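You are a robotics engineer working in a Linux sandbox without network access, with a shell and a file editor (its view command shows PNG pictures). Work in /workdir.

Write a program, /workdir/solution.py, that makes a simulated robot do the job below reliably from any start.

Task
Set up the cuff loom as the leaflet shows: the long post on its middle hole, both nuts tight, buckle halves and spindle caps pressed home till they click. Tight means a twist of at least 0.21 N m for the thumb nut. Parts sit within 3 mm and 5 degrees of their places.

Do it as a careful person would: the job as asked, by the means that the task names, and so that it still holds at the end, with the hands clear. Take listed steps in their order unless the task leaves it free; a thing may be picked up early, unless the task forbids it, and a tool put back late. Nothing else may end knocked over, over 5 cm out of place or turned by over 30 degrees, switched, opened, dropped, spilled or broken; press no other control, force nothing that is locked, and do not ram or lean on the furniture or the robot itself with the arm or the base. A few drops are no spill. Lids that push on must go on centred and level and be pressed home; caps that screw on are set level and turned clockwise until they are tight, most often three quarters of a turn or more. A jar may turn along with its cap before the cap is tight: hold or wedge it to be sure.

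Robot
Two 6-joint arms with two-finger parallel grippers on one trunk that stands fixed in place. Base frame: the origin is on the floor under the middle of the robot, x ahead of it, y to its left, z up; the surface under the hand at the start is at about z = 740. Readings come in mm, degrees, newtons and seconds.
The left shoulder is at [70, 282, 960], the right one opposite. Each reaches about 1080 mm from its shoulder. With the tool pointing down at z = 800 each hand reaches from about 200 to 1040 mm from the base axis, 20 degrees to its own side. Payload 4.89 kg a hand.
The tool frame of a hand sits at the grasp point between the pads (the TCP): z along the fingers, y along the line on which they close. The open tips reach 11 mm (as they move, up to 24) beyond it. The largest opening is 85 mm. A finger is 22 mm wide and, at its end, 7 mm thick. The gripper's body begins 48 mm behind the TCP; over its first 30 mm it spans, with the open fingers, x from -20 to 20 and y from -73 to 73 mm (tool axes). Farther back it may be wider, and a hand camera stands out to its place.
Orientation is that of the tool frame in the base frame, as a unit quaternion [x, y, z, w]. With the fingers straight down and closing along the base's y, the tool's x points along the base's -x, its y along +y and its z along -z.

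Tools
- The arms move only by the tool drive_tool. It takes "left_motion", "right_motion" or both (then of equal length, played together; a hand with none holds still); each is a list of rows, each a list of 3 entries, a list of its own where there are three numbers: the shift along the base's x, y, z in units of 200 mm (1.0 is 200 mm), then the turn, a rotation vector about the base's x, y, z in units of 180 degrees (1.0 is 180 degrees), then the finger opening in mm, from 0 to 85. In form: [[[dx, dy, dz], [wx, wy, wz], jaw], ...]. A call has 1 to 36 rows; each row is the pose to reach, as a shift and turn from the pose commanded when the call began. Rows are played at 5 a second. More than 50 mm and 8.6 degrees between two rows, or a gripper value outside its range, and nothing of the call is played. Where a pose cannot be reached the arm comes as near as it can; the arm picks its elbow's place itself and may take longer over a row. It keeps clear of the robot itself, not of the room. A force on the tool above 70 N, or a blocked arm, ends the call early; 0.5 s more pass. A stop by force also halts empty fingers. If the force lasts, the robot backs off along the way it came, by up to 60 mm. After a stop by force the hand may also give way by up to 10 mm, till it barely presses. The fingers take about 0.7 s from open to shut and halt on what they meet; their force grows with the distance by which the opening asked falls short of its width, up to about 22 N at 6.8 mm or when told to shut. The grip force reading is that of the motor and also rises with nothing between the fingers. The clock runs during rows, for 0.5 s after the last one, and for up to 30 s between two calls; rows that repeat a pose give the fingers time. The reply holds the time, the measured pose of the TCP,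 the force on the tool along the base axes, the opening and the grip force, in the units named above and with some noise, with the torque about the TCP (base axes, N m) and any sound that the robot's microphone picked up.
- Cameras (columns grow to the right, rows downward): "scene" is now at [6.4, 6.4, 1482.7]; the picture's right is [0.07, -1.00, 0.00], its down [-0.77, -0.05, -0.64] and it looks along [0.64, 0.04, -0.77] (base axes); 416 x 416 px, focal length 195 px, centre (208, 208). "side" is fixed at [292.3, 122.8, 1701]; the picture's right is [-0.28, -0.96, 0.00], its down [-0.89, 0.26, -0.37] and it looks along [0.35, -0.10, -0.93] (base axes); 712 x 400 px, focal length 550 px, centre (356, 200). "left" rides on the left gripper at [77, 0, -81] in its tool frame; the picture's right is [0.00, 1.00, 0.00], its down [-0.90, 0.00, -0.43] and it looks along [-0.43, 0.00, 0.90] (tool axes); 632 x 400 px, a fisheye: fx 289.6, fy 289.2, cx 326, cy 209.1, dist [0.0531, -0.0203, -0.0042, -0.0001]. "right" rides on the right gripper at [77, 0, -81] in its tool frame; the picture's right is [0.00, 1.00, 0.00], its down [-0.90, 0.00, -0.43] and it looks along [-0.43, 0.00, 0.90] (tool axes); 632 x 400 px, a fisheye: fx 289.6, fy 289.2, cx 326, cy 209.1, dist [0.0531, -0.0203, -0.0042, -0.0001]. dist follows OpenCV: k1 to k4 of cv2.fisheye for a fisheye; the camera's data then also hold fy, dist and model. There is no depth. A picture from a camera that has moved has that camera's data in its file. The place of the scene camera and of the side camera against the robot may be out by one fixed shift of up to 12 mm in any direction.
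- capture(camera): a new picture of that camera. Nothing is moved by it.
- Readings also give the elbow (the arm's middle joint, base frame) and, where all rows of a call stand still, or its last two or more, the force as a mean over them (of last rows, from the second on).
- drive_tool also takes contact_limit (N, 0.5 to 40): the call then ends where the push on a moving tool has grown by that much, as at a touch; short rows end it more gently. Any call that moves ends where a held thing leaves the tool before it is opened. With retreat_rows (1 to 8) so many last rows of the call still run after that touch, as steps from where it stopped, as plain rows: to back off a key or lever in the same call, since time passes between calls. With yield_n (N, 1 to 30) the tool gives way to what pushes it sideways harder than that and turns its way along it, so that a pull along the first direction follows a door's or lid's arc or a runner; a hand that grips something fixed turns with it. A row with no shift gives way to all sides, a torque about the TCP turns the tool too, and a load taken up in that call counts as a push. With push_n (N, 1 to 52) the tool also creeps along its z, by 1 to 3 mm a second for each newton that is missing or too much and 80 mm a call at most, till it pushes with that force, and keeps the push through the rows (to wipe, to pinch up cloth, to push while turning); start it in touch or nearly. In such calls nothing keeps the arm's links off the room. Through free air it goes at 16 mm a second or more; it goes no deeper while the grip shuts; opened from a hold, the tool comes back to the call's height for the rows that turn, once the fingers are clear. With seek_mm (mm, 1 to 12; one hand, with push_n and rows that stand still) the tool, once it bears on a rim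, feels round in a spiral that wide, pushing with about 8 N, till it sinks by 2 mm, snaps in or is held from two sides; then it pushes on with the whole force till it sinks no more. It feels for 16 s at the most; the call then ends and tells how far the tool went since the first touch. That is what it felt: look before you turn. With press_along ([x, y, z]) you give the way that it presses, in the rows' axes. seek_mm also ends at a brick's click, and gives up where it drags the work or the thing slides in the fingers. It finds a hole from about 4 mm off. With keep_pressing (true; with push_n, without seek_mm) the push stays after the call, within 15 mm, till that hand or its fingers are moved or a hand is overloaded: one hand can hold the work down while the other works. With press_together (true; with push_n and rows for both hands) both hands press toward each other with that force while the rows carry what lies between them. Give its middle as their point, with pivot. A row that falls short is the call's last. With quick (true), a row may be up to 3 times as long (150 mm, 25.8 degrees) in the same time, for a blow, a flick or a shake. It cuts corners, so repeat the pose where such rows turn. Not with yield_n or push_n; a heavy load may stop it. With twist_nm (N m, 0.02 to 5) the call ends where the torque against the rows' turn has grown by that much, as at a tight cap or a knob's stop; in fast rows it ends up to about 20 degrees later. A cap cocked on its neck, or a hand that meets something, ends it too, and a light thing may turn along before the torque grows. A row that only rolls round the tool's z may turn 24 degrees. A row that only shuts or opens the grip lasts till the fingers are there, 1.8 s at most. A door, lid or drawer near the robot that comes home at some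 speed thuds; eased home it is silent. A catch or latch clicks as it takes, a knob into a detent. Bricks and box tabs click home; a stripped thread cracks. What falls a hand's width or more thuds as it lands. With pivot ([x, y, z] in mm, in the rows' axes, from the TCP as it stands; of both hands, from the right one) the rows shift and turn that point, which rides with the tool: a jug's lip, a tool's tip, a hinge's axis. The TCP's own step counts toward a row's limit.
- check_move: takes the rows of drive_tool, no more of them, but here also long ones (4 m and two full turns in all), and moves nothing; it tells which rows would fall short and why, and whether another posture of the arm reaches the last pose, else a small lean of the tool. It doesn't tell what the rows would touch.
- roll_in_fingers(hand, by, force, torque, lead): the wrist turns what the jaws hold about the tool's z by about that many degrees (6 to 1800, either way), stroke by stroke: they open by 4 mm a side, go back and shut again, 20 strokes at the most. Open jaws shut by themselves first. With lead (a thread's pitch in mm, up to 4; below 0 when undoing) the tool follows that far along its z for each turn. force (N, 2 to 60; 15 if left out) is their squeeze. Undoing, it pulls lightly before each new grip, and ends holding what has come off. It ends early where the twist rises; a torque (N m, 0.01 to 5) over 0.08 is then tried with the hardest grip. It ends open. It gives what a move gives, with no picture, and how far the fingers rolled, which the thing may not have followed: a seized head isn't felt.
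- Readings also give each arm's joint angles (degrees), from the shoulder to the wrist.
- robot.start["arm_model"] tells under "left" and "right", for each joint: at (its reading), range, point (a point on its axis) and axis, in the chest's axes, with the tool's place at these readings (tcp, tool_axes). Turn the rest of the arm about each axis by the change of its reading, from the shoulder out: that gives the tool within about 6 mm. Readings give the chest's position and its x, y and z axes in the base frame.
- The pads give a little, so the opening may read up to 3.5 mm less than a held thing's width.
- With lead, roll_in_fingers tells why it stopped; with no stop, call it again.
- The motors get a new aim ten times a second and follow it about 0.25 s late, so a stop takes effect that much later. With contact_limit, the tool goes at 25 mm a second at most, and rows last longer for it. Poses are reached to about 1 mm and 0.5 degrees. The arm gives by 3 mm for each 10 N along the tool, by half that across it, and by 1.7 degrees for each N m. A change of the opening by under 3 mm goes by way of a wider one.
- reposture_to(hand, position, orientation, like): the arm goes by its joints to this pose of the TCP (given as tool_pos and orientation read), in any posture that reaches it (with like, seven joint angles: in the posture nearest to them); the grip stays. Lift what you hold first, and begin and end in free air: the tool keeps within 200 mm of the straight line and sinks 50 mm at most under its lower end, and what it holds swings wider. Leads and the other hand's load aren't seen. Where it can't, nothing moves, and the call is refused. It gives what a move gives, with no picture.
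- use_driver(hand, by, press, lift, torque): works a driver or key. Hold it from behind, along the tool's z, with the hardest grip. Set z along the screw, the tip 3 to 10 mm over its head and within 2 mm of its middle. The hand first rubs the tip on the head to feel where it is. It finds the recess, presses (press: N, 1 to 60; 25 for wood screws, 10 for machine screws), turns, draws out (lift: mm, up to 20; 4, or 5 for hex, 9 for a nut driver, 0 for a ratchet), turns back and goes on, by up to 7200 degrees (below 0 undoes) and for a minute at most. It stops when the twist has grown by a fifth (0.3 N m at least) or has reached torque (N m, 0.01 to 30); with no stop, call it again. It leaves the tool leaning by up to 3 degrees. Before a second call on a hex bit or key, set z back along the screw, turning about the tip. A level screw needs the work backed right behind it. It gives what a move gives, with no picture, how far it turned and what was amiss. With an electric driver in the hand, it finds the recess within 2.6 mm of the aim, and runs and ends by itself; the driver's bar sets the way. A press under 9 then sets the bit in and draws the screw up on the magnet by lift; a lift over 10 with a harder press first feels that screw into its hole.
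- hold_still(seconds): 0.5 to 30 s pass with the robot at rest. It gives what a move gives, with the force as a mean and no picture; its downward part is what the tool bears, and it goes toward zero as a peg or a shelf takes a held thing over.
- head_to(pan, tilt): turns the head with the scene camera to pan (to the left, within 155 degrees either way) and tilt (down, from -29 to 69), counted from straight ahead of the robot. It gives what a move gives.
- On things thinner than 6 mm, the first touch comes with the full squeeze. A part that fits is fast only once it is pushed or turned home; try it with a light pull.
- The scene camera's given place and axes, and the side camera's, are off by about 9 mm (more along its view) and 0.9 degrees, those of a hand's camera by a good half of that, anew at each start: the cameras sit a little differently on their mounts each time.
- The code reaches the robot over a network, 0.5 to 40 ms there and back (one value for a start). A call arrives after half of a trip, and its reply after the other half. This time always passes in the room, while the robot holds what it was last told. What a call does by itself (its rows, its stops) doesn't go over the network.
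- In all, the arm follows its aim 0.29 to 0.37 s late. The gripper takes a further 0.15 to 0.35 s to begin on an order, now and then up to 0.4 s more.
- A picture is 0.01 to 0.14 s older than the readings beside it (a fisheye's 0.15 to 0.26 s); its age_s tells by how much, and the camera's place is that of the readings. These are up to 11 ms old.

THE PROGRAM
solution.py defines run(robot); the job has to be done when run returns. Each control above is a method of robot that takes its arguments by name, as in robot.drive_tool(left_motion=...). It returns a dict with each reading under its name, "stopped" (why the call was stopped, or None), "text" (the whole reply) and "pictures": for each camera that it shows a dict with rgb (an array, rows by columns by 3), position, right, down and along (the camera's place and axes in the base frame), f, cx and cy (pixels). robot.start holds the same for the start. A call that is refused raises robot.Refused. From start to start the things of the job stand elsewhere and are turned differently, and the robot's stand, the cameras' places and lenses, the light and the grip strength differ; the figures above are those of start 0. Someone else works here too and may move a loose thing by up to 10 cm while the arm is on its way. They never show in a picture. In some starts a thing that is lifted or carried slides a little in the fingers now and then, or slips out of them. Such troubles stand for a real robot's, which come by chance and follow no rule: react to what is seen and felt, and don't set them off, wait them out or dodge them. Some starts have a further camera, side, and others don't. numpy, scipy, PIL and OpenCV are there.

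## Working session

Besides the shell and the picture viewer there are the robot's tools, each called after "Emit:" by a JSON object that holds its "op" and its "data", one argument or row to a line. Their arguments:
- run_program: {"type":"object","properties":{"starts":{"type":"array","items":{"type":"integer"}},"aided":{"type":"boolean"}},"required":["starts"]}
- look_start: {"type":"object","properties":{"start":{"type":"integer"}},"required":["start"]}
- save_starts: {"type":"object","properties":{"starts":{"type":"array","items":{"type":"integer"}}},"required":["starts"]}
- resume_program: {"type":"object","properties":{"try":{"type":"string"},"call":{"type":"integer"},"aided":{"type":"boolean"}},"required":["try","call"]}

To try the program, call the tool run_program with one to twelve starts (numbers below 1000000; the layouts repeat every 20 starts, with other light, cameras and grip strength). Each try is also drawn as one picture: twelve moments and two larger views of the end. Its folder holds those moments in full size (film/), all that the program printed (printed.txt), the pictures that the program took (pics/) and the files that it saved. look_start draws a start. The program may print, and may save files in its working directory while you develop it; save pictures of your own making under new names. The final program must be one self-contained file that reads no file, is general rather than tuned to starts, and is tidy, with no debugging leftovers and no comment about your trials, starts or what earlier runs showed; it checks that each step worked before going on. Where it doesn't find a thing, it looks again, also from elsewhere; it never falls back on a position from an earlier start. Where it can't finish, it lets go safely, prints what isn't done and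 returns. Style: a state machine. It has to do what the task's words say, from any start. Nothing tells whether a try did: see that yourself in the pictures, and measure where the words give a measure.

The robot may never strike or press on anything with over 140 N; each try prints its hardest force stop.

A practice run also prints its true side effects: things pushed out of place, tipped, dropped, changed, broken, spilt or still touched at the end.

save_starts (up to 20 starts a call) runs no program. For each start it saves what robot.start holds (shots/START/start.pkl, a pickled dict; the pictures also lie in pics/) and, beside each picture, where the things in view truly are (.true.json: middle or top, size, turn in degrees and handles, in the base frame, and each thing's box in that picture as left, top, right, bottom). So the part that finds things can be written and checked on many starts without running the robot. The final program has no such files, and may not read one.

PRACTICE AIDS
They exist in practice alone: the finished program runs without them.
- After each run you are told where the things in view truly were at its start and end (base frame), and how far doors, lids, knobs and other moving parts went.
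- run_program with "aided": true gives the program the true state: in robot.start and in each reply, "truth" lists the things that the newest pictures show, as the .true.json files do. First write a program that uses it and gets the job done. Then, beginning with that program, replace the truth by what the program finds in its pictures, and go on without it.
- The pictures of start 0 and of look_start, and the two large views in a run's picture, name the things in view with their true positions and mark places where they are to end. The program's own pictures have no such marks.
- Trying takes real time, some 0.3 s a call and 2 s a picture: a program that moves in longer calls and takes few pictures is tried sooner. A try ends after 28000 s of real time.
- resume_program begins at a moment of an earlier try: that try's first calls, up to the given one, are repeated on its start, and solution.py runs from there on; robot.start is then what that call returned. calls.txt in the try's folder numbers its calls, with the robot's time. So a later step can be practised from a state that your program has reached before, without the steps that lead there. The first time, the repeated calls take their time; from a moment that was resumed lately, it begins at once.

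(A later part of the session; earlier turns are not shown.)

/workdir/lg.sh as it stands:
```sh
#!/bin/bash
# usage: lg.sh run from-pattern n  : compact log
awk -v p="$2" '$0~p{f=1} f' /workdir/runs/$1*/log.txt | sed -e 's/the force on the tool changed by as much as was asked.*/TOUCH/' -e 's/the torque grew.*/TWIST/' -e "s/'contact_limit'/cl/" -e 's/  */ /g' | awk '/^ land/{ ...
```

```bash
cd /workdir; ./lg.sh 018_start47 '#153 r' 8 420; echo; echo ....; ./lg.sh 018_start46 'STATE fasten nut of the long' 400 215 | grep -v -E 'taking|STATE (choose|release|pick|carry|locate)|capture|measure_held' | awk 'NR<6|| NR>20' | head -105
```

```text
 #153 r t445 [ 563.6 -178.4 802.7] yaw -84.9 tilt 1.2 F [-0.3 14.6 6.6] Tz -0.01 w 27.6 j6 -83.8 {'push_n': 8, 'seek_mm': 4, 'press_along': [0.0, 0.0, -1.0]} | the right tool went since the first touch: [-1.9, -0.3, -1.8]
STATE fasten nut of the long post t445
 #154 r t446 [ 563.6 -178.3 802.7] yaw -84.9 tilt 1.2 F [ 0. -0.3 0.1] Tz -0.01 w 38.0 j6 -83.8   land [0. 0.1 0. ]
 #155 r t447 [ 567.4 -184.9 800.6] yaw -84.9 tilt 0.6 F [ 0.5 0.9 -0.5] Tz 0.02 w 38.0 j6 -83.8   land [ 1.43 -4.3 -3.17]
PRINT nut of the long post: row 1 steps farther than a row can; nothing moved
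STATE recover nut of the long post t447
 #156 r hold_still t448 [ 567.4 -184.6 800.7] yaw -84.9 tilt 0.7 F [-0.1 0.3 -0.8] Tz -0.04 w 38.0 j6 -83.8 {'seconds': 0.5}

....

STATE fasten nut of the long post t379
 #121 r t380 [ 572.8 -165.2 805.3] yaw -89.8 tilt 0.2 F [-0.2 -0.2 0.3] Tz 0.02 w 38.6 j6 -77.2   land [-0.34 -0.35 -0. ]
 #122 r t381 [ 574. -165.1 804.5] yaw -89.8 tilt 0.2 F [ 0.7 -0.1 0.4] Tz 0.02 w 38.6 j6 -77.2   land [ 0.78 -0.29 0.73]
 #123 r t382 [ 572.7 -165.3 804.3] yaw -44.8 tilt 0.1 F [ 0.6 -0.1 -0.8] Tz 0.0 w 38.6 j6 -122.3   land [-0.52 -0.49 0.53]
 #139 r t457 [ 573.2 -163.9 799.4] yaw -134.4 tilt 0.4 F [0.3 0. 0.6] Tz 0.0 w 38.1 j6 -32.6 {'twist_nm': 0.12}  land [-0.02 0.91 0.31]
 #140 r t458 [ 573.2 -164.2 797.7] yaw -134.4 tilt 0.4 F [ 0.3 0.1 -0.4] Tz 0.0 w 38.1 j6 -32.6   land [-0.02 0.61 -0.45]
 #141 r t459 [ 574. -166. 798.2] yaw -44.6 tilt 0.0 F [-0.6 0. 0.2] Tz 0.01 w 38.1 j6 -122.6   land [ 0.78 -1.19 0.05]
 #142 r t469 [ 573.8 -165.5 798.6] yaw -134.6 tilt 0.3 F [0.8 0.2 0.2] Tz 0.0 w 38.1 j6 -32.5 {'twist_nm': 0.12}  land [ 0.58 -0.69 0.45]
 #143 r t470 [ 573.8 -164.4 797.7] yaw -134.6 tilt 0.3 F [-1.2 0. 0.8] Tz -0.01 w 38.1 j6 -32.4   land [0.58 0.41 0.49]
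 #144 r t472 [ 572.9 -164.2 797.6] yaw -44.6 tilt 0.1 F [ 0.4 -0.3 0.5] Tz -0.03 w 38.1 j6 -122.5   land [-0.32 0.61 0.39]
 #145 r t482 [ 572.9 -165.3 797.1] yaw -134.6 tilt 0.1 F [ 0.3 0.7 -0.6] Tz -0.02 w 38.1 j6 -32.5 {'twist_nm': 0.12}  land [-0.32 -0.49 -0.11]
 #146 r t483 [ 573.6 -165.3 796.3] yaw -134.6 tilt 0.1 F [ 0. -0.7 0.6] Tz -0.02 w 38.1 j6 -32.5   land [ 0.38 -0.49 -0.47]
 #147 r t484 [ 573.4 -165.1 796.5] yaw -44.4 tilt 0.1 F [ 0.3 0.1 -0.4] Tz 0.01 w 38.1 j6 -122.7   land [ 0.18 -0.29 -0.27]
 #148 r t486 [ 572.4 -165.6 796.4] yaw -58.0 tilt 0.2 F [-1.1 0.6 0.3] Tz 0.0 w 29.7 j6 -109.1 {'twist_nm': 0.12} | stopped in row 4 (right hand): TWIST
 #149 r t488 [ 572.4 -165.5 796.4] yaw -56.7 tilt 0.2 F [0.4 0. 0.3] Tz -0.02 w 37.6 j6 -110.4   land [0. 0.1 0. ]
 #150 r t489 [ 573.3 -165.4 797. ] yaw -43.2 tilt 0.3 F [-0.6 -0.2 0.4] Tz -0.03 w 37.6 j6 -123.9   land [ 0.08 -0.59 0.23]
 #151 r roll_in_fingers t503 [ 572.3 -166.5 796.8] yaw -67.8 tilt 0.3 F [-0.4 0.4 0.8] Tz -0.03 w 44.9 j6 -99.3 {'hand': 'right', 'by': 80, 'lead': 1.25, 'torque': 0.32} | fingers rolled: 17.0 | strokes: 2 | stopped
 #152 r t504 [ 572.3 -166.5 796.8] yaw -67.8 tilt 0.3 F [ 0.3 -0.3 -0.8] Tz -0.02 w 44.9 j6 -99.3 
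 #153 r t505 [ 572.3 -166.5 796.9] yaw -89.7 tilt 0.3 F [ 0. -0.6 0.4] Tz -0.02 w 44.9 j6 -77.4   land [0. 0. 0.1]
 #154 r t506 [ 572.2 -166.5 796.9] yaw -89.7 tilt 0.3 F [ 0.3 -0.7 1.3] Tz 0.01 w 44.9 j6 -77.4   land [-0.1 0. 0.09]
 #155 r t508 [ 572. -167.5 864.9] yaw -89.7 tilt 0.3 F [ 0.6 -0.6 0.9] Tz 0.02 w 44.9 j6 -77.8   land [-0.28 -1. -1.1 ]
STATE check nut of the long post t508
 settle measure thumb nut merit 0.60 [ 571.84 -165.31 766. ] yaw -89.6 tilt 0.0 moved [-1.39 -0.5 0. ] truth-est [ 0.16 0.31 -0.5 ] tilt 0
PRINT nut of the long post: done
 #157 r t513 [ 560.6 -285.8 865.8] yaw -164.3 tilt 0.3 F [-0.2 -0.9 0.3] Tz 0.04 w 66.0 j6 -15.9   land [-0.35 0.67 0.8 ]
 settle locate buckle tongue merit 0.94 [ 548.96 -289.68 740. ] yaw -164.5 tilt 0.0 moved [-0.12 0.19 0. ] truth-est [-0.39 -0.44 -0.3 ] tilt 90
 #159 r t515 [ 561.6 -286. 865.9] yaw -164.3 tilt 0.3 F [-0.4 0. -0.8] Tz 0.0 w 50.0 j6 -15.9   land [0.12 0.2 0.78]
 #160 r t520 [ 562.1 -285.7 764.9] yaw -164.5 tilt 0.1 F [-0.3 -0.7 0.5] Tz 0.0 w 50.0 j6 -15.4 {cl: 4.0}  land [ 0.62 0.5 -0.47]
 #161 r t522 [ 562.1 -285.6 764.9] yaw -164.5 tilt 0.1 F [-0.2 0.1 -0.6] Tz -0.03 w 33.8 j6 -15.4   land [ 0.52 0.53 -0.4 ]
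 #162 r t524 [ 561.7 -285.9 864. ] yaw -164.5 tilt 0.1 F [-0.3 -0.5 -0.3] Tz -0.02 w 33.8 j6 -15.5   land [ 0.05 0.15 -0.91]
 #163 r t529 [570.6 105.5 866.5] yaw 90.6 tilt 0.2 F [ 0.9 -0.3 0.3] Tz -0.04 w 33.8 j6 124.5   land [-0.75 0.53 1.6 ]
STATE aim buckle tongue t529
 held merit 0.78 change [ 0.5 0.02 -0.27] [ 0. -0. 0.03] truth-est [ 0.54 -0.35 -0.2 ] tilt 90
 bed share 0.80 [572.24 -0.47 740. ] yaw -89.8 tilt 0.0 moved [ 0.26 -0.66 0. ]
 settle measure short post merit 0.50 [572.15 140.64 758. ] yaw -90.3 tilt 0.0 moved [ 0.77 -0.13 0. ] truth-est [-0.25 -0.26 -0.55] tilt 90
STATE insert buckle tongue t529
 #165 r t531 [572.5 70.7 866.5] yaw 89.7 tilt 0.2 F [ 0.2 0.2 -1. ] Tz 0.01 w 33.8 j6 123.1   land [ 0.78 -0.98 1.36]
 #166 r t533 [570.9 71.6 831.7] yaw 89.7 tilt 0.2 F [0.6 0.6 0.1] Tz 0.02 w 33.8 j6 123.2 {cl: 4.0}  land [-0.82 -0.08 0.56]
 #167 r t538 [572.8 103.4 830.9] yaw 90.3 tilt 0.3 F [ 1.6 -0.1 -0.3] Tz 0.1 w 33.8 j6 124.8 {cl: 18} | heard: snap | stopped in row 21 (right hand): TOUCH  land [ 0.91 -0.01 -0.25]
 #168 r t540 [572.8 103.4 830.9] yaw 90.3 tilt 0.3 F [0.2 0.2 0.8] Tz 0.05 w 50.4 j6 124.8   land [ 0.77 -0.01 -0.21]
 #169 r t542 [571.6 103.5 903.6] yaw 90.3 tilt 0.3 F [-0.3 0. -0.3] Tz -0.01 w 50.4 j6 124.9   land [-0.55 0.09 -0.5 ]
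STATE check buckle tongue t542
 settle measure buckle tongue merit 0.92 [572.46 117.2 806.5 ] yaw 90.2 tilt 0.0 moved [ 0.45 -0.74 0. ] truth-est [ 0.54 0.25 -0.8 ] tilt 90
PRINT buckle tongue: done
 #171 r t549 [ 430.5 -541.9 995.9] yaw -179.9 tilt 0.2 F [-0.1 -0.2 0.3] Tz -0.01 w 50.4 j6 -38.5   land [ 0.5 -1.9 -4.1]
 #172 l t553 [501.8 304.7 866.5] yaw 170.1 tilt 0.2 F [-0.4 0.3 0.7] Tz 0.02 w 65.8 j6 -12.3   land [-1.42 -0.89 1.5 ]
 settle locate buckle socket merit 0.97 [473.29 310.57 740. ] yaw 169.9 tilt 0.0 moved [-0.22 0.09 0. ] truth-est [ 0.41 0.4 -0.3 ] tilt 90
 #174 l t554 [502.7 304.7 866.6] yaw 170.1 tilt 0.2 F [-0.2 0. 0.1] Tz -0.01 w 50.1 j6 -12.3   land [-1.11 -0.44 1.38]
 #175 l t560 [502.9 305.3 764.2] yaw 169.7 tilt 0.1 F [ 0.9 1.2 -0.3] Tz -0.01 w 50.1 j6 -12.8 {cl: 4.0}  land [-0.91 0.16 -1.17]
 #176 l t563 [502.9 305.3 764.2] yaw 169.7 tilt 0.1 F [ 0. -0.5 0.2] Tz 0.02 w 34.0 j6 -12.8   land [-0.77 0.13 -0.99]
 #177 l t564 [503.2 307.1 864.1] yaw 169.7 tilt 0.1 F [-0.6 -0.1 -0.4] Tz -0.01 w 34.0 j6 -13.0   land [-0.36 1.91 -0.11]
 #178 l t569 [572.6 -62.1 863.9] yaw -90.0 tilt 0.2 F [-0.1 -0.3 0. ] Tz 0.0 w 34.0 j6 122.3   land [-0. -1.34 -0.3 ]
STATE aim buckle socket t569
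 held merit 0.84 change [ 0.82 -0.29 -0.48] [ 0. 0. -0.15] truth-est [ 0.16 0.35 -0.48] tilt 90
 bed share 0.79 [571.62 0.08 740. ] yaw -90.0 tilt 0.0 moved [-0.62 0.56 0. ]
 settle measure long post merit 0.72 [ 571.88 -100.58 758. ] yaw 89.6 tilt 0.0 moved [ 0.42 -0. 0. ] truth-est [ 0.31 0.43 -0.55] tilt 90
STATE insert buckle socket t569
 #180 l t572 [572. -28.3 863.8] yaw -90.5 tilt 0.2 F [-0.4 0.1 -0.4] Tz -0.01 w 34.0 j6 119.4   land [-0.06 -0.92 -0.36]
 #181 l t574 [572.8 -27.2 829.8] yaw -90.5 tilt 0.2 F [0.1 0.4 0.2] Tz 0.03 w 34.0 j6 119.3 {cl: 4.0}  land [ 0.74 0.18 -0.42]
 #182 l t579 [572.1 -59.2 830.7] yaw -90.5 tilt 0.7 F [-2. 14.8 1.7] Tz -0.05 w 34.0 j6 121.8 {cl: 18} | heard: snap  land [0.27 5.18 0.48]
 #183 l t581 [572.1 -59.1 830.7] yaw -90.5 tilt 0.7 F [-0.4 -0.2 -0.4] Tz -0.01 w 50.7 j6 121.8   land [0. 0.1 0. ]
 #184 l t583 [572.8 -64. 903.8] yaw -90.5 tilt 0.6 F [-0.4 0.7 -0.3] Tz 0.01 w 50.7 j6 121.7   land [ 0.7 -4.81 -0.3 ]
STATE check buckle socket t583
 settle measure buckle socket merit 0.91 [571.97 -89.56 806.5 ] yaw -90.3 tilt 0.0 moved [-0. 0.73 0. ] truth-est [-0.08 -0.09 0.2 ] tilt 90
PRINT buckle socket: done
 #186 l t590 [746.7 24.6 903. ] yaw 179.9 tilt 0.2 F [ 0.8 0.7 -0.4] Tz 0.02 w 40.5 j6 20.0   land [-1.08 -1.32 -1. ]
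 settle locate spindle merit 0.84 [747.87 25.73 744. ] yaw 90.5 tilt 0.0 moved [ 0.08 -0.19 0. ] truth-est [ 0.13 0.27 -0.5 ] tilt 0
 #188 l t592 [747.6 24.7 904.3] yaw 179.9 tilt 0.2 F [ 0.3 -0.1 0.2] Tz 0.02 w 24.3 j6 20.0   land [-0.27 -1.03 0.45]
 #189 l t597 [747.2 24.6 820.5] yaw 179.9 tilt 0.2 F [-0.2 0.2 0.1] Tz 0.02 w 24.3 j6 20.0 {cl: 4.0}  land [-0.67 -1.13 -0.96]
 #190 l t598 [747.2 24.9 820.4] yaw 179.9 tilt 0.0 F [ 0. 1.5 -1.2] Tz -0.01 w 8.2 j6 20.1   land [-0.57 -0.66 -0.92]
 #191 l t600 [749.7 24.2 917.4] yaw 179.9 tilt 0.2 F [-0.3 0.1 0. ] Tz 0.0 w 8.2 j6 20.0   land [ 2.02 -1.26 1. ]
 #192 l t602 [692.4 45.1 916.4] yaw 179.9 tilt 0.3 F [ 0. 0.8 -0.2] Tz -0.01 w 8.2 j6 20.0   land [ 1.41 0.11 -0. ]
STATE aim spindle of the orange bobbin t602
 held merit 0.64 change [ 0.38 -0.1 -0.02] [0. 0. 0.] truth-est [0.39 0.16 0.48] tilt 0
 bed share 0.88 [571.58 0.47 740. ] yaw -90.1 tilt 0.0 moved [-0.04 0.39 0. ]
STATE insert spindle of the orange bobbin t602
 #194 l t605 [647.7 45.5 917.2] yaw 179.9 tilt 0.3 F [ 0.5 0. -0.6] Tz -0.01 w 8.2 j6 21.2   land [1.34 0.03 0.8 ]
 #195 l t609 [646.1 45.8 840.7] yaw 179.9 tilt 0.3 F [ 0.1 0.1 -0.7] Tz 0.0 w 8.2 j6 21.2 {cl: 4.0}  land [-0.26 0.33 -0.68]
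 #196 l t613 [645.8 45.5 820.6] yaw 179.9 tilt 0.3 F [ 0.9 -0.8 -0.4] Tz 0.0 w 8.2 j6 21.4 {cl: 4.0} | stopped in row 16 (left hand): TOUCH  land [-0.55 0.02 -0. ]
 #197 l t614 [644.7 45.4 820.6] yaw 179.9 tilt 0.1 F [0.5 1. 0.3] Tz 0.0 w 24.3 j6 21.4   land [-1.57 -0.09 -0. ]
 #198 l t616 [645.5 45.4 904.8] yaw 179.9 tilt 0.1 F [ 0.1 -0.5 -0.2] Tz 0.0 w 24.3 j6 21.4   land [-0.53 -0.07 0.8 ]
STATE check spindle of the orange bobbin t616
 settle measure spindle merit 0.84 [646.64 45.41 744. ] yaw -90.1 tilt 0.2 moved [-0.09 -0.07 -0. ] truth-est [ 0.45 -0.3 0.5 ] tilt 0
PRINT spindle of the orange bobbin: done
 #200 l t623 [431.1 538.6 999.5] yaw 179.9 tilt 0.0 F [ 0.2 0. -0.1] Tz -0.02 w 24.3 j6 -37.9   land [ 1.1 -1.4 -0.5]
 #201 r t630 [750.7 -25.9 903.4] yaw -179.8 tilt 0.1 F [0.7 0.7 0.3] Tz -0.01 w 40.5 j6 19.8   land [ 2.87 0.25 -0.6 ]
 settle locate spindle merit 0.78 [747.65 -26.1 744. ] yaw 87.8 tilt 0.0 moved [-0.18 0.05 0. ] truth-est [ 0.35 0.1 -0.5 ] tilt 0
 #203 r t632 [749.5 -24.8 903.2] yaw -179.8 tilt 0.1 F [ 0.5 -0.4 0.3] Tz 0.0 w 24.4 j6 19.9   land [ 1.85 1.3 -0.71]
 #204 r t637 [746.5 -25. 822.1] yaw -179.8 tilt 0.1 F [ 0.8 -0.3 0.2] Tz 0.02 w 24.4 j6 20.0 {cl: 4.0}  land [-1.15 1.1 0.64]
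 #205 r t638 [746.4 -25. 822.1] yaw -179.8 tilt 0.1 F [ 0. 0.5 -0.5] Tz -0.01 w 8.0 j6 20.0   land [-1.07 0.93 0.54]
 #206 r t640 [746.8 -25.2 917.2] yaw -179.8 tilt 0.1 F [-0.1 -0.6 0. ] Tz 0.03 w 8.0 j6 20.0   land [-0.51 0.59 -0.9 ]
 #207 r t642 [691. -42.9 917.3] yaw 179.9 tilt 0.2 F [ 0.4 -0.6 -1. ] Tz -0.02 w 8.0 j6 20.4   land [ 0.72 1.79 -0.8 ]
STATE aim spindle of the green bobbin t642
 held merit 0.80 change [ 0.09 -0.09 0. ] [ 0. -0. 0.] truth-est [ 0.69 -0.09 0.3 ] tilt 0
 bed share 0.81 [571.78 0.67 740. ] yaw -90.1 tilt 0.0 moved [0.2 0.19 0. ]
STATE insert spindle of the green bobbin t642
 #209 r t645 [646. -42.1 915.3] yaw 179.9 tilt 0.2 F [-0.2 0.3 -0.5] Tz -0.02 w 8.0 j6 21.8   land [ 0.4 2.22 -2.68]
 #210 r t649 [642.9 -47.6 845.3] yaw 179.9 tilt 0.2 F [ 0. 0.5 -0.2] Tz -0.03 w 8.0 j6 21.4 {cl: 4.0}  land [-2.7 -3.28 2.2 ]
 #211 r t652 [646.6 -44. 835.2] yaw 179.9 tilt 0.5 F [ 0.6 -0.2 1.5] Tz -0.03 w 8.0 j6 21.6 {cl: 4.0} | stopped in row 11 (right hand): TOUCH  land [2.68 2.36 0.53]
 #212 r t655 [647.5 -43.8 822.9] yaw 179.9 tilt 1.3 F [0.3 0.5 1.2] Tz -0.02 w 8.0 j6 21.7 {'push_n': 8, 'seek_mm': 4, 'press_along': [0.0, 0.0, -1.0]} | the right tool went since the first touch: [0.4, -0.2, -12.1]
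 #213 r t656 [647.5 -43.8 822.9] yaw 179.9 tilt 1.3 F [ 0.4 0.1 -0.6] Tz -0.02 w 24.2 j6 21.7 
 #214 r t658 [648.1 -43.3 904.3] yaw 179.9 tilt 0.1 F [-0.2 0.3 0.4] Tz -0.01 w 24.2 j6 21.7   land [0.6 0.5 0.3]
STATE check spindle of the green bobbin t658
 settle measure spindle merit 0.88 [646.74 -44.45 744. ] yaw -90.1 tilt 0.2 moved [-0.04 -0.15 -0. ] truth-est [ 0.3 -0.45 0.5 ] tilt 0
```

```bash
cd /workdir && wc -l src/*.py && cat build.py && cat dev_tail.py
```

```text
   12 src/a_head.py
  104 src/b_geom.py
  116 src/c_shape.py
  100 src/c_shape2.py
   34 src/c_shape3.py
   92 src/c_shape4.py
  152 src/d_view.py
  101 src/d_view2.py
  218 src/d_view3.py
  125 src/e_arm.py
  168 src/f_bench.py
   36 src/g_jobs.py
   66 src/h_work.py
  277 src/i_work.py
 1601 total
import glob,sys
def text():
    fs=sorted(glob.glob('/workdir/src/*.py'))
    return '\n\n\n'.join(open(f).read().strip('\n') for f in fs)+'\n'
if __name__=='__main__':
    open('/workdir/core.py','w').write(text())
    if 's' in sys.argv[1:]: open('/workdir/solution.py','w').write(text())
    if 'd' in sys.argv[1:]: open('/workdir/solution.py','w').write(text()+open('/workdir/dev_tail.py').read())


# ---- development harness (not part of the final program)
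import pickle as _pk, time as _tm, traceback as _tb
np.set_printoptions(suppress=True, precision=2, linewidth=220)
_LOG = open('log.txt', 'w'); _REC = []; _NOW = {'t': 0, 'truth': None, 'n': 0, 'pic': 0}
_NAME = {'red buckle tongue': 'buckle tongue', 'red buckle socket': 'buckle socket', 'bobbin spindle': 'spindle'}
_STD = ('time_s', 'left_', 'right_', 'chest', 'head pan', 'left joints', 'right joints')
def _log(*a):
    _LOG.write(' '.join(str(x) for x in a) + '\n'); _LOG.flush()
_print = print
def print(*a):
    _log('PRINT', *a)
    if not str(a[0]).endswith(': done') and 'mm short' not in str(a[0]): _print('t%.0f' % _NOW['t'], *a)
class _Proxy:
    def __init__(s, r):
        s._r = r; s.start = r.start; s.Refused = r.Refused
        _REC.append(('start', {}, {k: v for k, v in r.start.items()}))
    def __getattr__(s, name):
        f = getattr(s._r, name)
        def call(**kw):
            o = f(**kw); _NOW['n'] += 1
            _REC.append((name, kw, {k: v for k, v in o.items() if k != 'pictures' or name == 'capture'}))
            if o.get('truth') is not None and name == 'capture':
                t = o['truth']; _NOW['truth'] = t['things'] if isinstance(t, dict) else t
            if name == 'capture':
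                _NOW['pic'] += 1; _log('   #%d capture pic %d' % (_NOW['n'], _NOW['pic'])); return o
            _NOW['t'] = o.get('time_s', _NOW['t'])
            h = kw.get('hand') or ('left' if 'left_motion' in kw else 'right' if 'right_motion' in kw else _W[0].arm.side)
            if h + '_tool_pos' in o:
                P = Pose(Rotation.from_quat(o[h + '_orientation']).as_matrix(), o[h + '_tool_pos'])
                _NOW['P'] = P
                _log('   #%d %s%s t%.0f' % (_NOW['n'], h[0], '' if name == 'drive_tool' else ' ' + name, _NOW['t']), P.p, 'yaw %.1f tilt %.1f' % (P.yaw, 180 - P.tilt), 'F', np.round(o[h + '_force'], 1), 'Tz', o[h + '_ft_torque'][2], 'w', o[h + '_width'], 'j6', o[h + '_joint angles'][-1],
                     {k: v for k, v in kw.items() if 'motion' not in k} or '', *['| ' + l[:150] for l in o['text'].split('\n') if not l.startswith(_STD)])
            return o
        return call
_W = []
def _pose(P): return '%s yaw %.1f tilt %.1f' % (P.p, P.yaw, P.tilt)
def _truth(kind, mid):
    c = [t for t in _NOW['truth'] or [] if _NAME.get(t['name'], t['name']) == kind.name]
    if not c: return ''
    t = min(c, key=lambda t: np.linalg.norm(mid - t['centre']))
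    return 'truth-est %s tilt %s' % (t['centre'] - mid, t['tilt'])
def _wrap_state(name):
    f = getattr(Worker, name)
    def g(self, *a):
        _log('STATE', name, self.job.name if self.job else '', 't%.0f' % _NOW['t']); r = f(self, *a)
        if name == 'survey':
            _log('     mounts', [a.mount.values for a in self.arms], 'bed', _pose(self.bench.bed.pose))
            for t in self.bench.loose: _log('     ', t.kind.name, _pose(t.pose))
        return r
    g.__name__ = name; setattr(Worker, name, g)
for _n in 'survey choose locate search pick carry aim insert fasten release check recover finish set_down'.split():
    if hasattr(Worker, _n): _wrap_state(_n)
_settle, _fit = settle, fit
import sys as _sys
def settle(views, kind, pose, *a, **k):
    m, p = _settle(views, kind, pose, *a, **k); who = _sys._getframe(1).f_code.co_name
    if who not in ('standing', 'tumbled', 'calibrate', 'find_block', '<listcomp>', '<genexpr>', 'measure_held') or (who == 'measure_held' and len(a) < 3):
        _log('     settle', who, kind.name, 'merit %.2f' % m, _pose(p), 'moved', p(kind.shape.middle) - pose(kind.shape.middle), _truth(kind, p(kind.shape.middle)))
    return m, p
def fit(views, shape, pose, *a, **k):
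    p, s = _fit(views, shape, pose, *a, **k)
    if shape is BED.shape: _log('     bed share %.2f' % s, _pose(p), 'moved', p.p - pose.p)
    return p, s
def _show(r): return ['%s %.2f %s t%.0f;' % (t.kind.name, m, np.round(t.middle), t.pose.tilt) for m, t in r[:4]]
_standing = standing
def standing(*a, **k):
    r = _standing(*a, **k); _log('     standing', *_show(r)); return r
_cands = Bench.candidates
def _c(self, *a):
    r = _cands(self, *a); _log('     candidates', *_show(r), _truth(a[1], r[0][1].middle) if r else ''); return r
Bench.candidates = _c
_mh = Worker.measure_held
def _m(self, view):
    b = self.in_hand; m = _mh(self, view); d = self.in_hand @ b.inv()
    _log('     held merit %.2f' % m, 'change', self.in_hand(self.job.kind.shape.middle) - b(self.job.kind.shape.middle), turn_vector(d.R), _truth(self.job.kind, self.part.middle)); return m
Worker.measure_held = _m
_tk = Planner.taking
def _t(self, job, part, arms):
    r = _tk(self, job, part, arms); _log('     taking cost %.1f' % r[0], r[1].side, _pose(r[2]), 'w', r[3].width, r[3].opening, 'pen %.1f' % r[3].penalty); return r
Planner.taking = _t
_rd = Arm.read
def _r(self, reply, told=None):
    _rd(self, reply, told)
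    if told and _W and np.linalg.norm(self.pose.p - told.p) > 0: _log('        land', self.pose.p - told.p)
Arm.read = _r
_run = run
def run(robot):
    t0 = _tm.time(); p = _Proxy(robot)
    try:
        _W.append(Worker(p)); _W[0].run()
    except Exception:
        _print(_tb.format_exc()); _log(_tb.format_exc())
    if _NOW['truth']: _log('END', [(t['name'], t['centre'], t['tilt']) for t in _NOW['truth']])
    _print('real %.0f s, sim %.0f s, calls %d, pics %d' % (_tm.time() - t0, _NOW['t'], _NOW['n'], _NOW['pic']))
    _pk.dump(_REC, open('rec.pkl', 'wb'))
```

```bash
cd /workdir && cat src/a_head.py src/b_geom.py src/c_shape.py src/c_shape2.py
```

```text
"""Sets up the cuff loom: posts, thumb nuts, buckle halves, spindles, bobbins and caps.

Things are found by colour in the hand cameras' pictures and measured by fitting the edges of
their shapes. A state machine takes the leaflet's steps in order, checks each and repeats what
didn't work. Lengths are in mm, angles in degrees, forces in N.
"""
from functools import lru_cache
from itertools import product

import cv2
import numpy as np
from scipy.spatial.transform import Rotation

# ----------------------------------------------------------------------------- poses

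UP = np.array([0.0, 0.0, 1.0])


def unit(v):
    v = np.asarray(v, float)
    return v / np.maximum(np.linalg.norm(v, axis=-1, keepdims=True), 1e-12)


def wrap(angle, period=360.0):
    return (angle + period / 2) % period - period / 2


def turn(vector):
    """Rotation matrix of a rotation vector in degrees."""
    return cv2.Rodrigues(np.radians(np.asarray(vector, float)))[0]


def turn_vector(matrix):
    return Rotation.from_matrix(matrix).as_rotvec(degrees=True)


def heading(vector):
    return float(np.degrees(np.arctan2(vector[1], vector[0])))


def distance(a, b):
    return float(np.linalg.norm(np.subtract(a, b)))


def cheapest(options):
    """The option with the lowest first entry."""
    return min(options, key=lambda option: option[0])


def best_first(options):
    return sorted(options, key=lambda option: -option[0])


class Pose:
    """A rigid frame: rotation R and origin p."""

    def __init__(self, R=None, p=(0, 0, 0)):
        self.R = np.eye(3) if R is None else np.array(R, float)
        self.p = np.array(p, float)

    @staticmethod
    def flat(x, y, z, yaw=0.0):
        return Pose(turn([0, 0, yaw]), (x, y, z))

    def __matmul__(self, other):
        return Pose(self.R @ other.R, self.R @ other.p + self.p)

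    def __call__(self, points):
        return np.asarray(points, float) @ self.R.T + self.p

    def inv(self):
        return Pose(self.R.T, -self.R.T @ self.p)

    def shifted(self, shift):
        return Pose(self.R, self.p + shift)

    def at_height(self, z):
        return Pose(self.R, (*self.p[:2], z))

    def turned(self, vector, point):
        """This frame turned about a point."""
        return Pose(turn(vector), point) @ self.shifted(-point)

    @property
    def yaw(self):
        return heading(self.R[:, 0])

    @property
    def tilt(self):
        return float(np.degrees(np.arccos(np.clip(self.R[2, 2], -1, 1))))


def pointing_down(point, yaw):
    """The tool pose with the fingers straight down and its x (the camera's side) toward yaw."""
    return Pose(turn([0, 0, yaw]) @ np.diag([1.0, -1.0, -1.0]), point)


def facing(tool):
    """The yaw that a tool would have without its lean."""
    return heading(tool.R[:, 1]) + 90


class Unknown:
    """A pose that a fit may move, by about `spread` along and about the axes of `frame`."""

    def __init__(self, pose, spread, frame=None):
        self.pose, self.frame = pose, frame or Pose(p=pose.p)
        self.local, self.spread = self.frame.inv() @ pose, np.array(spread, float)
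        self.free, self.values = np.flatnonzero(self.spread), np.zeros(6)

    def moved(self, step):
        values = self.values + step
        return self.frame @ Pose(turn(values[3:]), values[:3]) @ self.local

    def move(self, step):
        self.pose, self.values = self.moved(step), self.values + step

# ----------------------------------------------------------------------------- shapes

# For each material, the mix of red, green and blue in which it stands out from grey things.
CONTRAST = {
    "red": (1.0, -0.5, -0.5), "blue": (-0.9, 0.0, 0.9), "brass": (0.5, 0.5, -1.0),
    "orange": (0.9, 0.0, -0.9), "green": (-0.3, 1.0, -0.7), "wood": (1.0, 0.0, -1.0),
    "black": (-0.33, -0.33, -0.33), "metal": (0.0, 0.0, 0.0),
}
MATERIALS = list(CONTRAST)
MIX = np.array([CONTRAST[m] for m in MATERIALS] + [(0.0, 0.0, 0.0)])
METAL = MATERIALS.index("metal")


def circle(x, y, z, radius, sides=24):
    a = np.arange(sides) * 2 * np.pi / sides
    return np.c_[x + radius * np.cos(a), y + radius * np.sin(a), np.full(sides, z)]


class Shape:
    """A thing made of convex solids, with points along its edges and the faces beside them."""

    def __init__(self, spacing=2.0, rounding=0.0):
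        self.spacing, self.rounding = spacing, rounding
        self.solids = []
        self.samples = []

    def solid(self, lower, upper, material, smooth=False, edges=True):
        """The convex solid between two rings of corners."""
        lower, upper = np.array(lower, float), np.array(upper, float)
        middle = (lower.mean(0) + upper.mean(0)) / 2
        lower_next, upper_next = np.roll(lower, -1, 0), np.roll(upper, -1, 0)
        normals = [np.cross(upper_next - lower, upper - lower_next)]
        for ring in (lower, upper):
            normals.append(np.cross(ring - ring[0], np.roll(ring, -1, 0) - ring[0]).sum(0)[None])
        normals = unit(np.vstack(normals))
        anchors = np.vstack([lower, lower[:1], upper[:1]])
        normals *= np.sign(((anchors - middle) * normals).sum(1))[:, None]
        self.solids.append((normals, (normals * anchors).sum(1), MATERIALS.index(material),
                            np.vstack([lower, upper])))
        for i in range(len(lower) if edges else 0):
            self.edge(lower[i], lower_next[i], normals[i], normals[-2], material)
            self.edge(upper[i], upper_next[i], normals[i], normals[-1], material)
            self.edge(lower[i], upper[i], normals[i], normals[(i - 1) % len(lower)], material, smooth)
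        return self

    def edge(self, a, b, face, other_face, material, smooth=False, hole=False):
        count = max(1, int(np.linalg.norm(b - a) / self.spacing + 0.123))
        for t in (np.arange(count) + 0.5) / count:
            self.samples.append([*(a + t * (b - a)), *unit(b - a), *face, *other_face,
                                 MATERIALS.index(material), smooth, hole])

    def box(self, x0, x1, y0, y1, z0, z1, material, edges=True):
        corners = [(x0, y0), (x1, y0), (x1, y1), (x0, y1)]
        return self.solid([(*c, z0) for c in corners], [(*c, z1) for c in corners], material,
                          edges=edges)

    def wedge(self, back, front, material):
        """A taper along x between two rectangles, each (x, y0, y1, z0, z1)."""
        rings = [[(x, y0, z0), (x, y1, z0), (x, y1, z1), (x, y0, z1)]
                 for x, y0, y1, z0, z1 in (back, front)]
        return self.solid(*rings, material)

    def round(self, x, y, z0, z1, radius, material, top_radius=None, sides=24, edges=True):
        grow = 2 / (1 + np.cos(np.pi / sides))
        return self.solid(circle(x, y, z0, radius * grow, sides),
                          circle(x, y, z1, (top_radius or radius) * grow, sides),
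                          material, smooth=True, edges=edges)

    def hole(self, x, y, z, radius, material, side=1.0):
        """The rim of a hole in a level face."""
        rim = circle(x, y, z, radius * 1.009, 24)
        for a, b in zip(rim, np.roll(rim, -1, 0)):
            self.edge(a, b, side * UP, unit(np.array([x, y, z]) - (a + b) / 2), material, hole=True)
        return self

    def done(self):
        table = np.array(self.samples, float).reshape(-1, 15)
        self.points, self.tangents = table[:, 0:3], table[:, 3:6]
        self.faces = table[:, 6:12].reshape(-1, 2, 3)
        self.material = table[:, 12].astype(int)
        self.smooth, self.is_hole = table[:, 13] > 0, table[:, 14] > 0
        self.corners = np.vstack([s[3] for s in self.solids])
        self.starts = np.cumsum([0] + [len(s[3]) for s in self.solids])
        self.middles = np.array([s[3].mean(0) for s in self.solids])
        self.radii = np.array([np.linalg.norm(s[3] - s[3].mean(0), axis=1).max() for s in self.solids])
        self.middle = (self.corners.min(0) + self.corners.max(0)) / 2
        self.radius = np.linalg.norm(self.corners - self.middle, axis=1).max()
        return self

    def rounded(self, index, rays):
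        """Where these points of the outline show along these rays, the edges being rounded."""
        faces, side = self.faces[index], unit(np.cross(rays, self.tangents[index]))
        inward = faces.sum(1) / (1 + faces.prod(1).sum(1))[:, None]
        side *= np.sign((side * inward).sum(1))[:, None]
        outline = (np.einsum("nfk,nk->nf", faces, rays).prod(1) < 0) & ~self.is_hole[index]
        return self.points[index] + self.rounding * (side - inward) * outline[:, None]

    def in_the_way(self, eye, point, material):
        """The solids that may hide a point of some material, or be taken for it."""
        return [i for i, (normals, offsets, own, _) in enumerate(self.solids)
                if own == material or not ((normals @ eye > offsets) & (normals @ point > offsets)).any()]

    def cast(self, origin, rays):
        """How far each ray goes till it meets the shape, and the material there (-1: none)."""
        depth, material = np.full(len(rays), np.inf), np.full(len(rays), -1)
        toward = self.middles - origin
        close = (toward ** 2).sum(1)[:, None] - (toward @ rays.T) ** 2 <= self.radii[:, None] ** 2
        for i in np.flatnonzero(close.any(1)):
            (normals, offsets, own, _), index = self.solids[i], np.flatnonzero(close[i])
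            slope = normals @ rays[index].T + 1e-12
            t = (offsets - normals @ origin)[:, None] / slope
            enter, leave = np.where(slope < 0, t, -np.inf).max(0), np.where(slope > 0, t, np.inf).min(0)
            hit = (enter < leave) & (enter > 0) & (enter < depth[index])
            depth[index[hit]], material[index[hit]] = enter[hit], own
        return depth, material
# ----------------------------------------------------------------------------- the kit

BED_TOP, STUD_TOP, FOOT, BUCKLE_BASE, BUCKLE = 18.0, 42.0, 8.0, 48.5, 12.6
STUDS = {"short": -185.0, "long": 165.0}
TAB_HOLES = {"orange": (-45.0, 75.0), "green": (45.0, 75.0)}


def bed_shape():
    """The origin is under the long plate's middle; x runs to the long post, y to the tab."""
    shape = Shape(5.0).box(-219.5, 219.5, -41.8, 41.8, 0, 17.7, "metal")
    shape.box(-69.9, 69.9, 41.8, 104.9, 0, 17.7, "metal")
    for side in (1, -1):
        shape.box(-215, 215, side * 21, side * 25, 17.7, 21.8, "metal")
    shape.spacing = 1.5
    for x, y in TAB_HOLES.values():
        shape.hole(x, y, BED_TOP, 4.2, "metal")
    for x in STUDS.values():
        shape.round(x, 0, BED_TOP, STUD_TOP, 3.7, "metal", sides=16)
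    return shape.done()


def add_prongs(shape, x, z, material):
    low, high, tip = z - 3.6, z + 3.6, (z - 2.05, z + 2.05)
    shape.box(x, x + 20, -2.4, 2.4, low, high, material)
    shape.wedge((x + 20, -2.4, 2.4, low, high), (x + 24.3, -1.35, 1.35, *tip), material)
    for side in (1, -1):
        shape.box(x, x + 10.5, side * 9.7, side * 12.6, low, high, material)
        shape.box(x + 10.5, x + 15.5, side * 9.7, side * 13.8, low, high, material)
        shape.wedge((x + 15.5, side * 9.7, side * 13.8, low, high),
                    (x + 23.4, side * 8.1, side * 10.3, *tip), material)
    return shape


def add_socket(shape, x, z, material):
    top = z + BUCKLE
    shape.box(x - 8.4, x, -16.85, 16.85, z, top, material)
    shape.box(x - 31.7, x - 26.2, -16.85, 16.85, z, top, material)
    shape.box(x - 26.2, x - 8.4, -11.65, 11.65, z + 0.4, z + 2, material)
    return shape.box(x - 26.2, x - 8.4, -11.65, 11.65, top - 2, top - 0.4, material)


def add_loop(shape, x):
    for side in (1, -1):
        shape.box(x - 9.6, x, side * 13.3, side * 16.7, 3.3, 9.5, "red")
    return shape.box(x - 13.8, x - 9.6, -16.7, 16.7, 3.3, 9.5, "red")


def post_shape(foot_length, holes):
    """The origin is under the tower's middle; x is the way that the buckle faces."""
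    shape = Shape(1.5, 1.1).box(-foot_length, 8.5, -20, 20, 0, FOOT, "blue")
    shape.box(-8.5, 8.5, -20, 20, FOOT, BUCKLE_BASE, "blue")
    for x in holes:
        shape.hole(x, 0, FOOT, 4.7, "blue")
    return shape


def long_post_shape():
    shape = post_shape(96.3, (-44.2, -64.3, -84.4))
    shape.box(-9.3, 10.3, -16.7, 16.7, BUCKLE_BASE, BUCKLE_BASE + BUCKLE, "black")
    return add_prongs(shape, 10.3, BUCKLE_BASE + BUCKLE / 2, "black").done()


def short_post_shape():
    return add_socket(post_shape(55.95, (-44.0,)), 22.7, BUCKLE_BASE, "black").done()


def tongue_shape():
    shape = Shape(1.5, 0.7).box(-11.4, 0, -16.6, 16.6, 0, BUCKLE, "red")
    return add_loop(add_prongs(shape, 0, BUCKLE / 2, "red"), -11.4).done()


def socket_shape():
    return add_loop(add_socket(Shape(1.5, 0.7), 0, 0, "red"), -31.5).done()


def nut_shape():
    shape = Shape(1.5, 0.7).round(0, 0, 5, 15, 14.6, "brass").round(0, 0, 0, 5, 7.7, "brass")
    return shape.hole(0, 0, 15, 4.2, "brass").hole(0, 0, 0, 4.2, "brass", -1).done()


def spindle_shape():
    shape = Shape(1.5).round(0, 0, 0, 14, 4, "metal", sides=16).round(0, 0, 14, 18, 9, "metal")
    shape.round(0, 0, 18, 73.8, 3.9, "metal", sides=16)
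    return shape.round(0, 0, 73.8, 75, 3.9, "metal", 2.8, sides=16).done()


def bobbin_shape(colour):
    shape = Shape(2.0, 0.6).round(0, 0, 3.2, 40.8, 22.4, colour)
    shape.round(0, 0, 0, 3.2, 26, colour, sides=48).round(0, 0, 40.8, 44, 26, colour, sides=48)
    return shape.hole(0, 0, 44, 4.45, colour).hole(0, 0, 0, 4.45, colour, -1).done()


def cap_shape():
    shape = Shape(1.5, 0.4).round(0, 0, 0, 13.5, 9.85, "black")
    return shape.round(0, 0, 13.5, 17.8, 9.85, "black", 6.1).done()


def block_shape():
    """The wooden block in which the spindles are kept."""
    return Shape(2.0).box(-49.7, 49.7, -19.7, 19.7, 0, 15.7, "wood").done()
```

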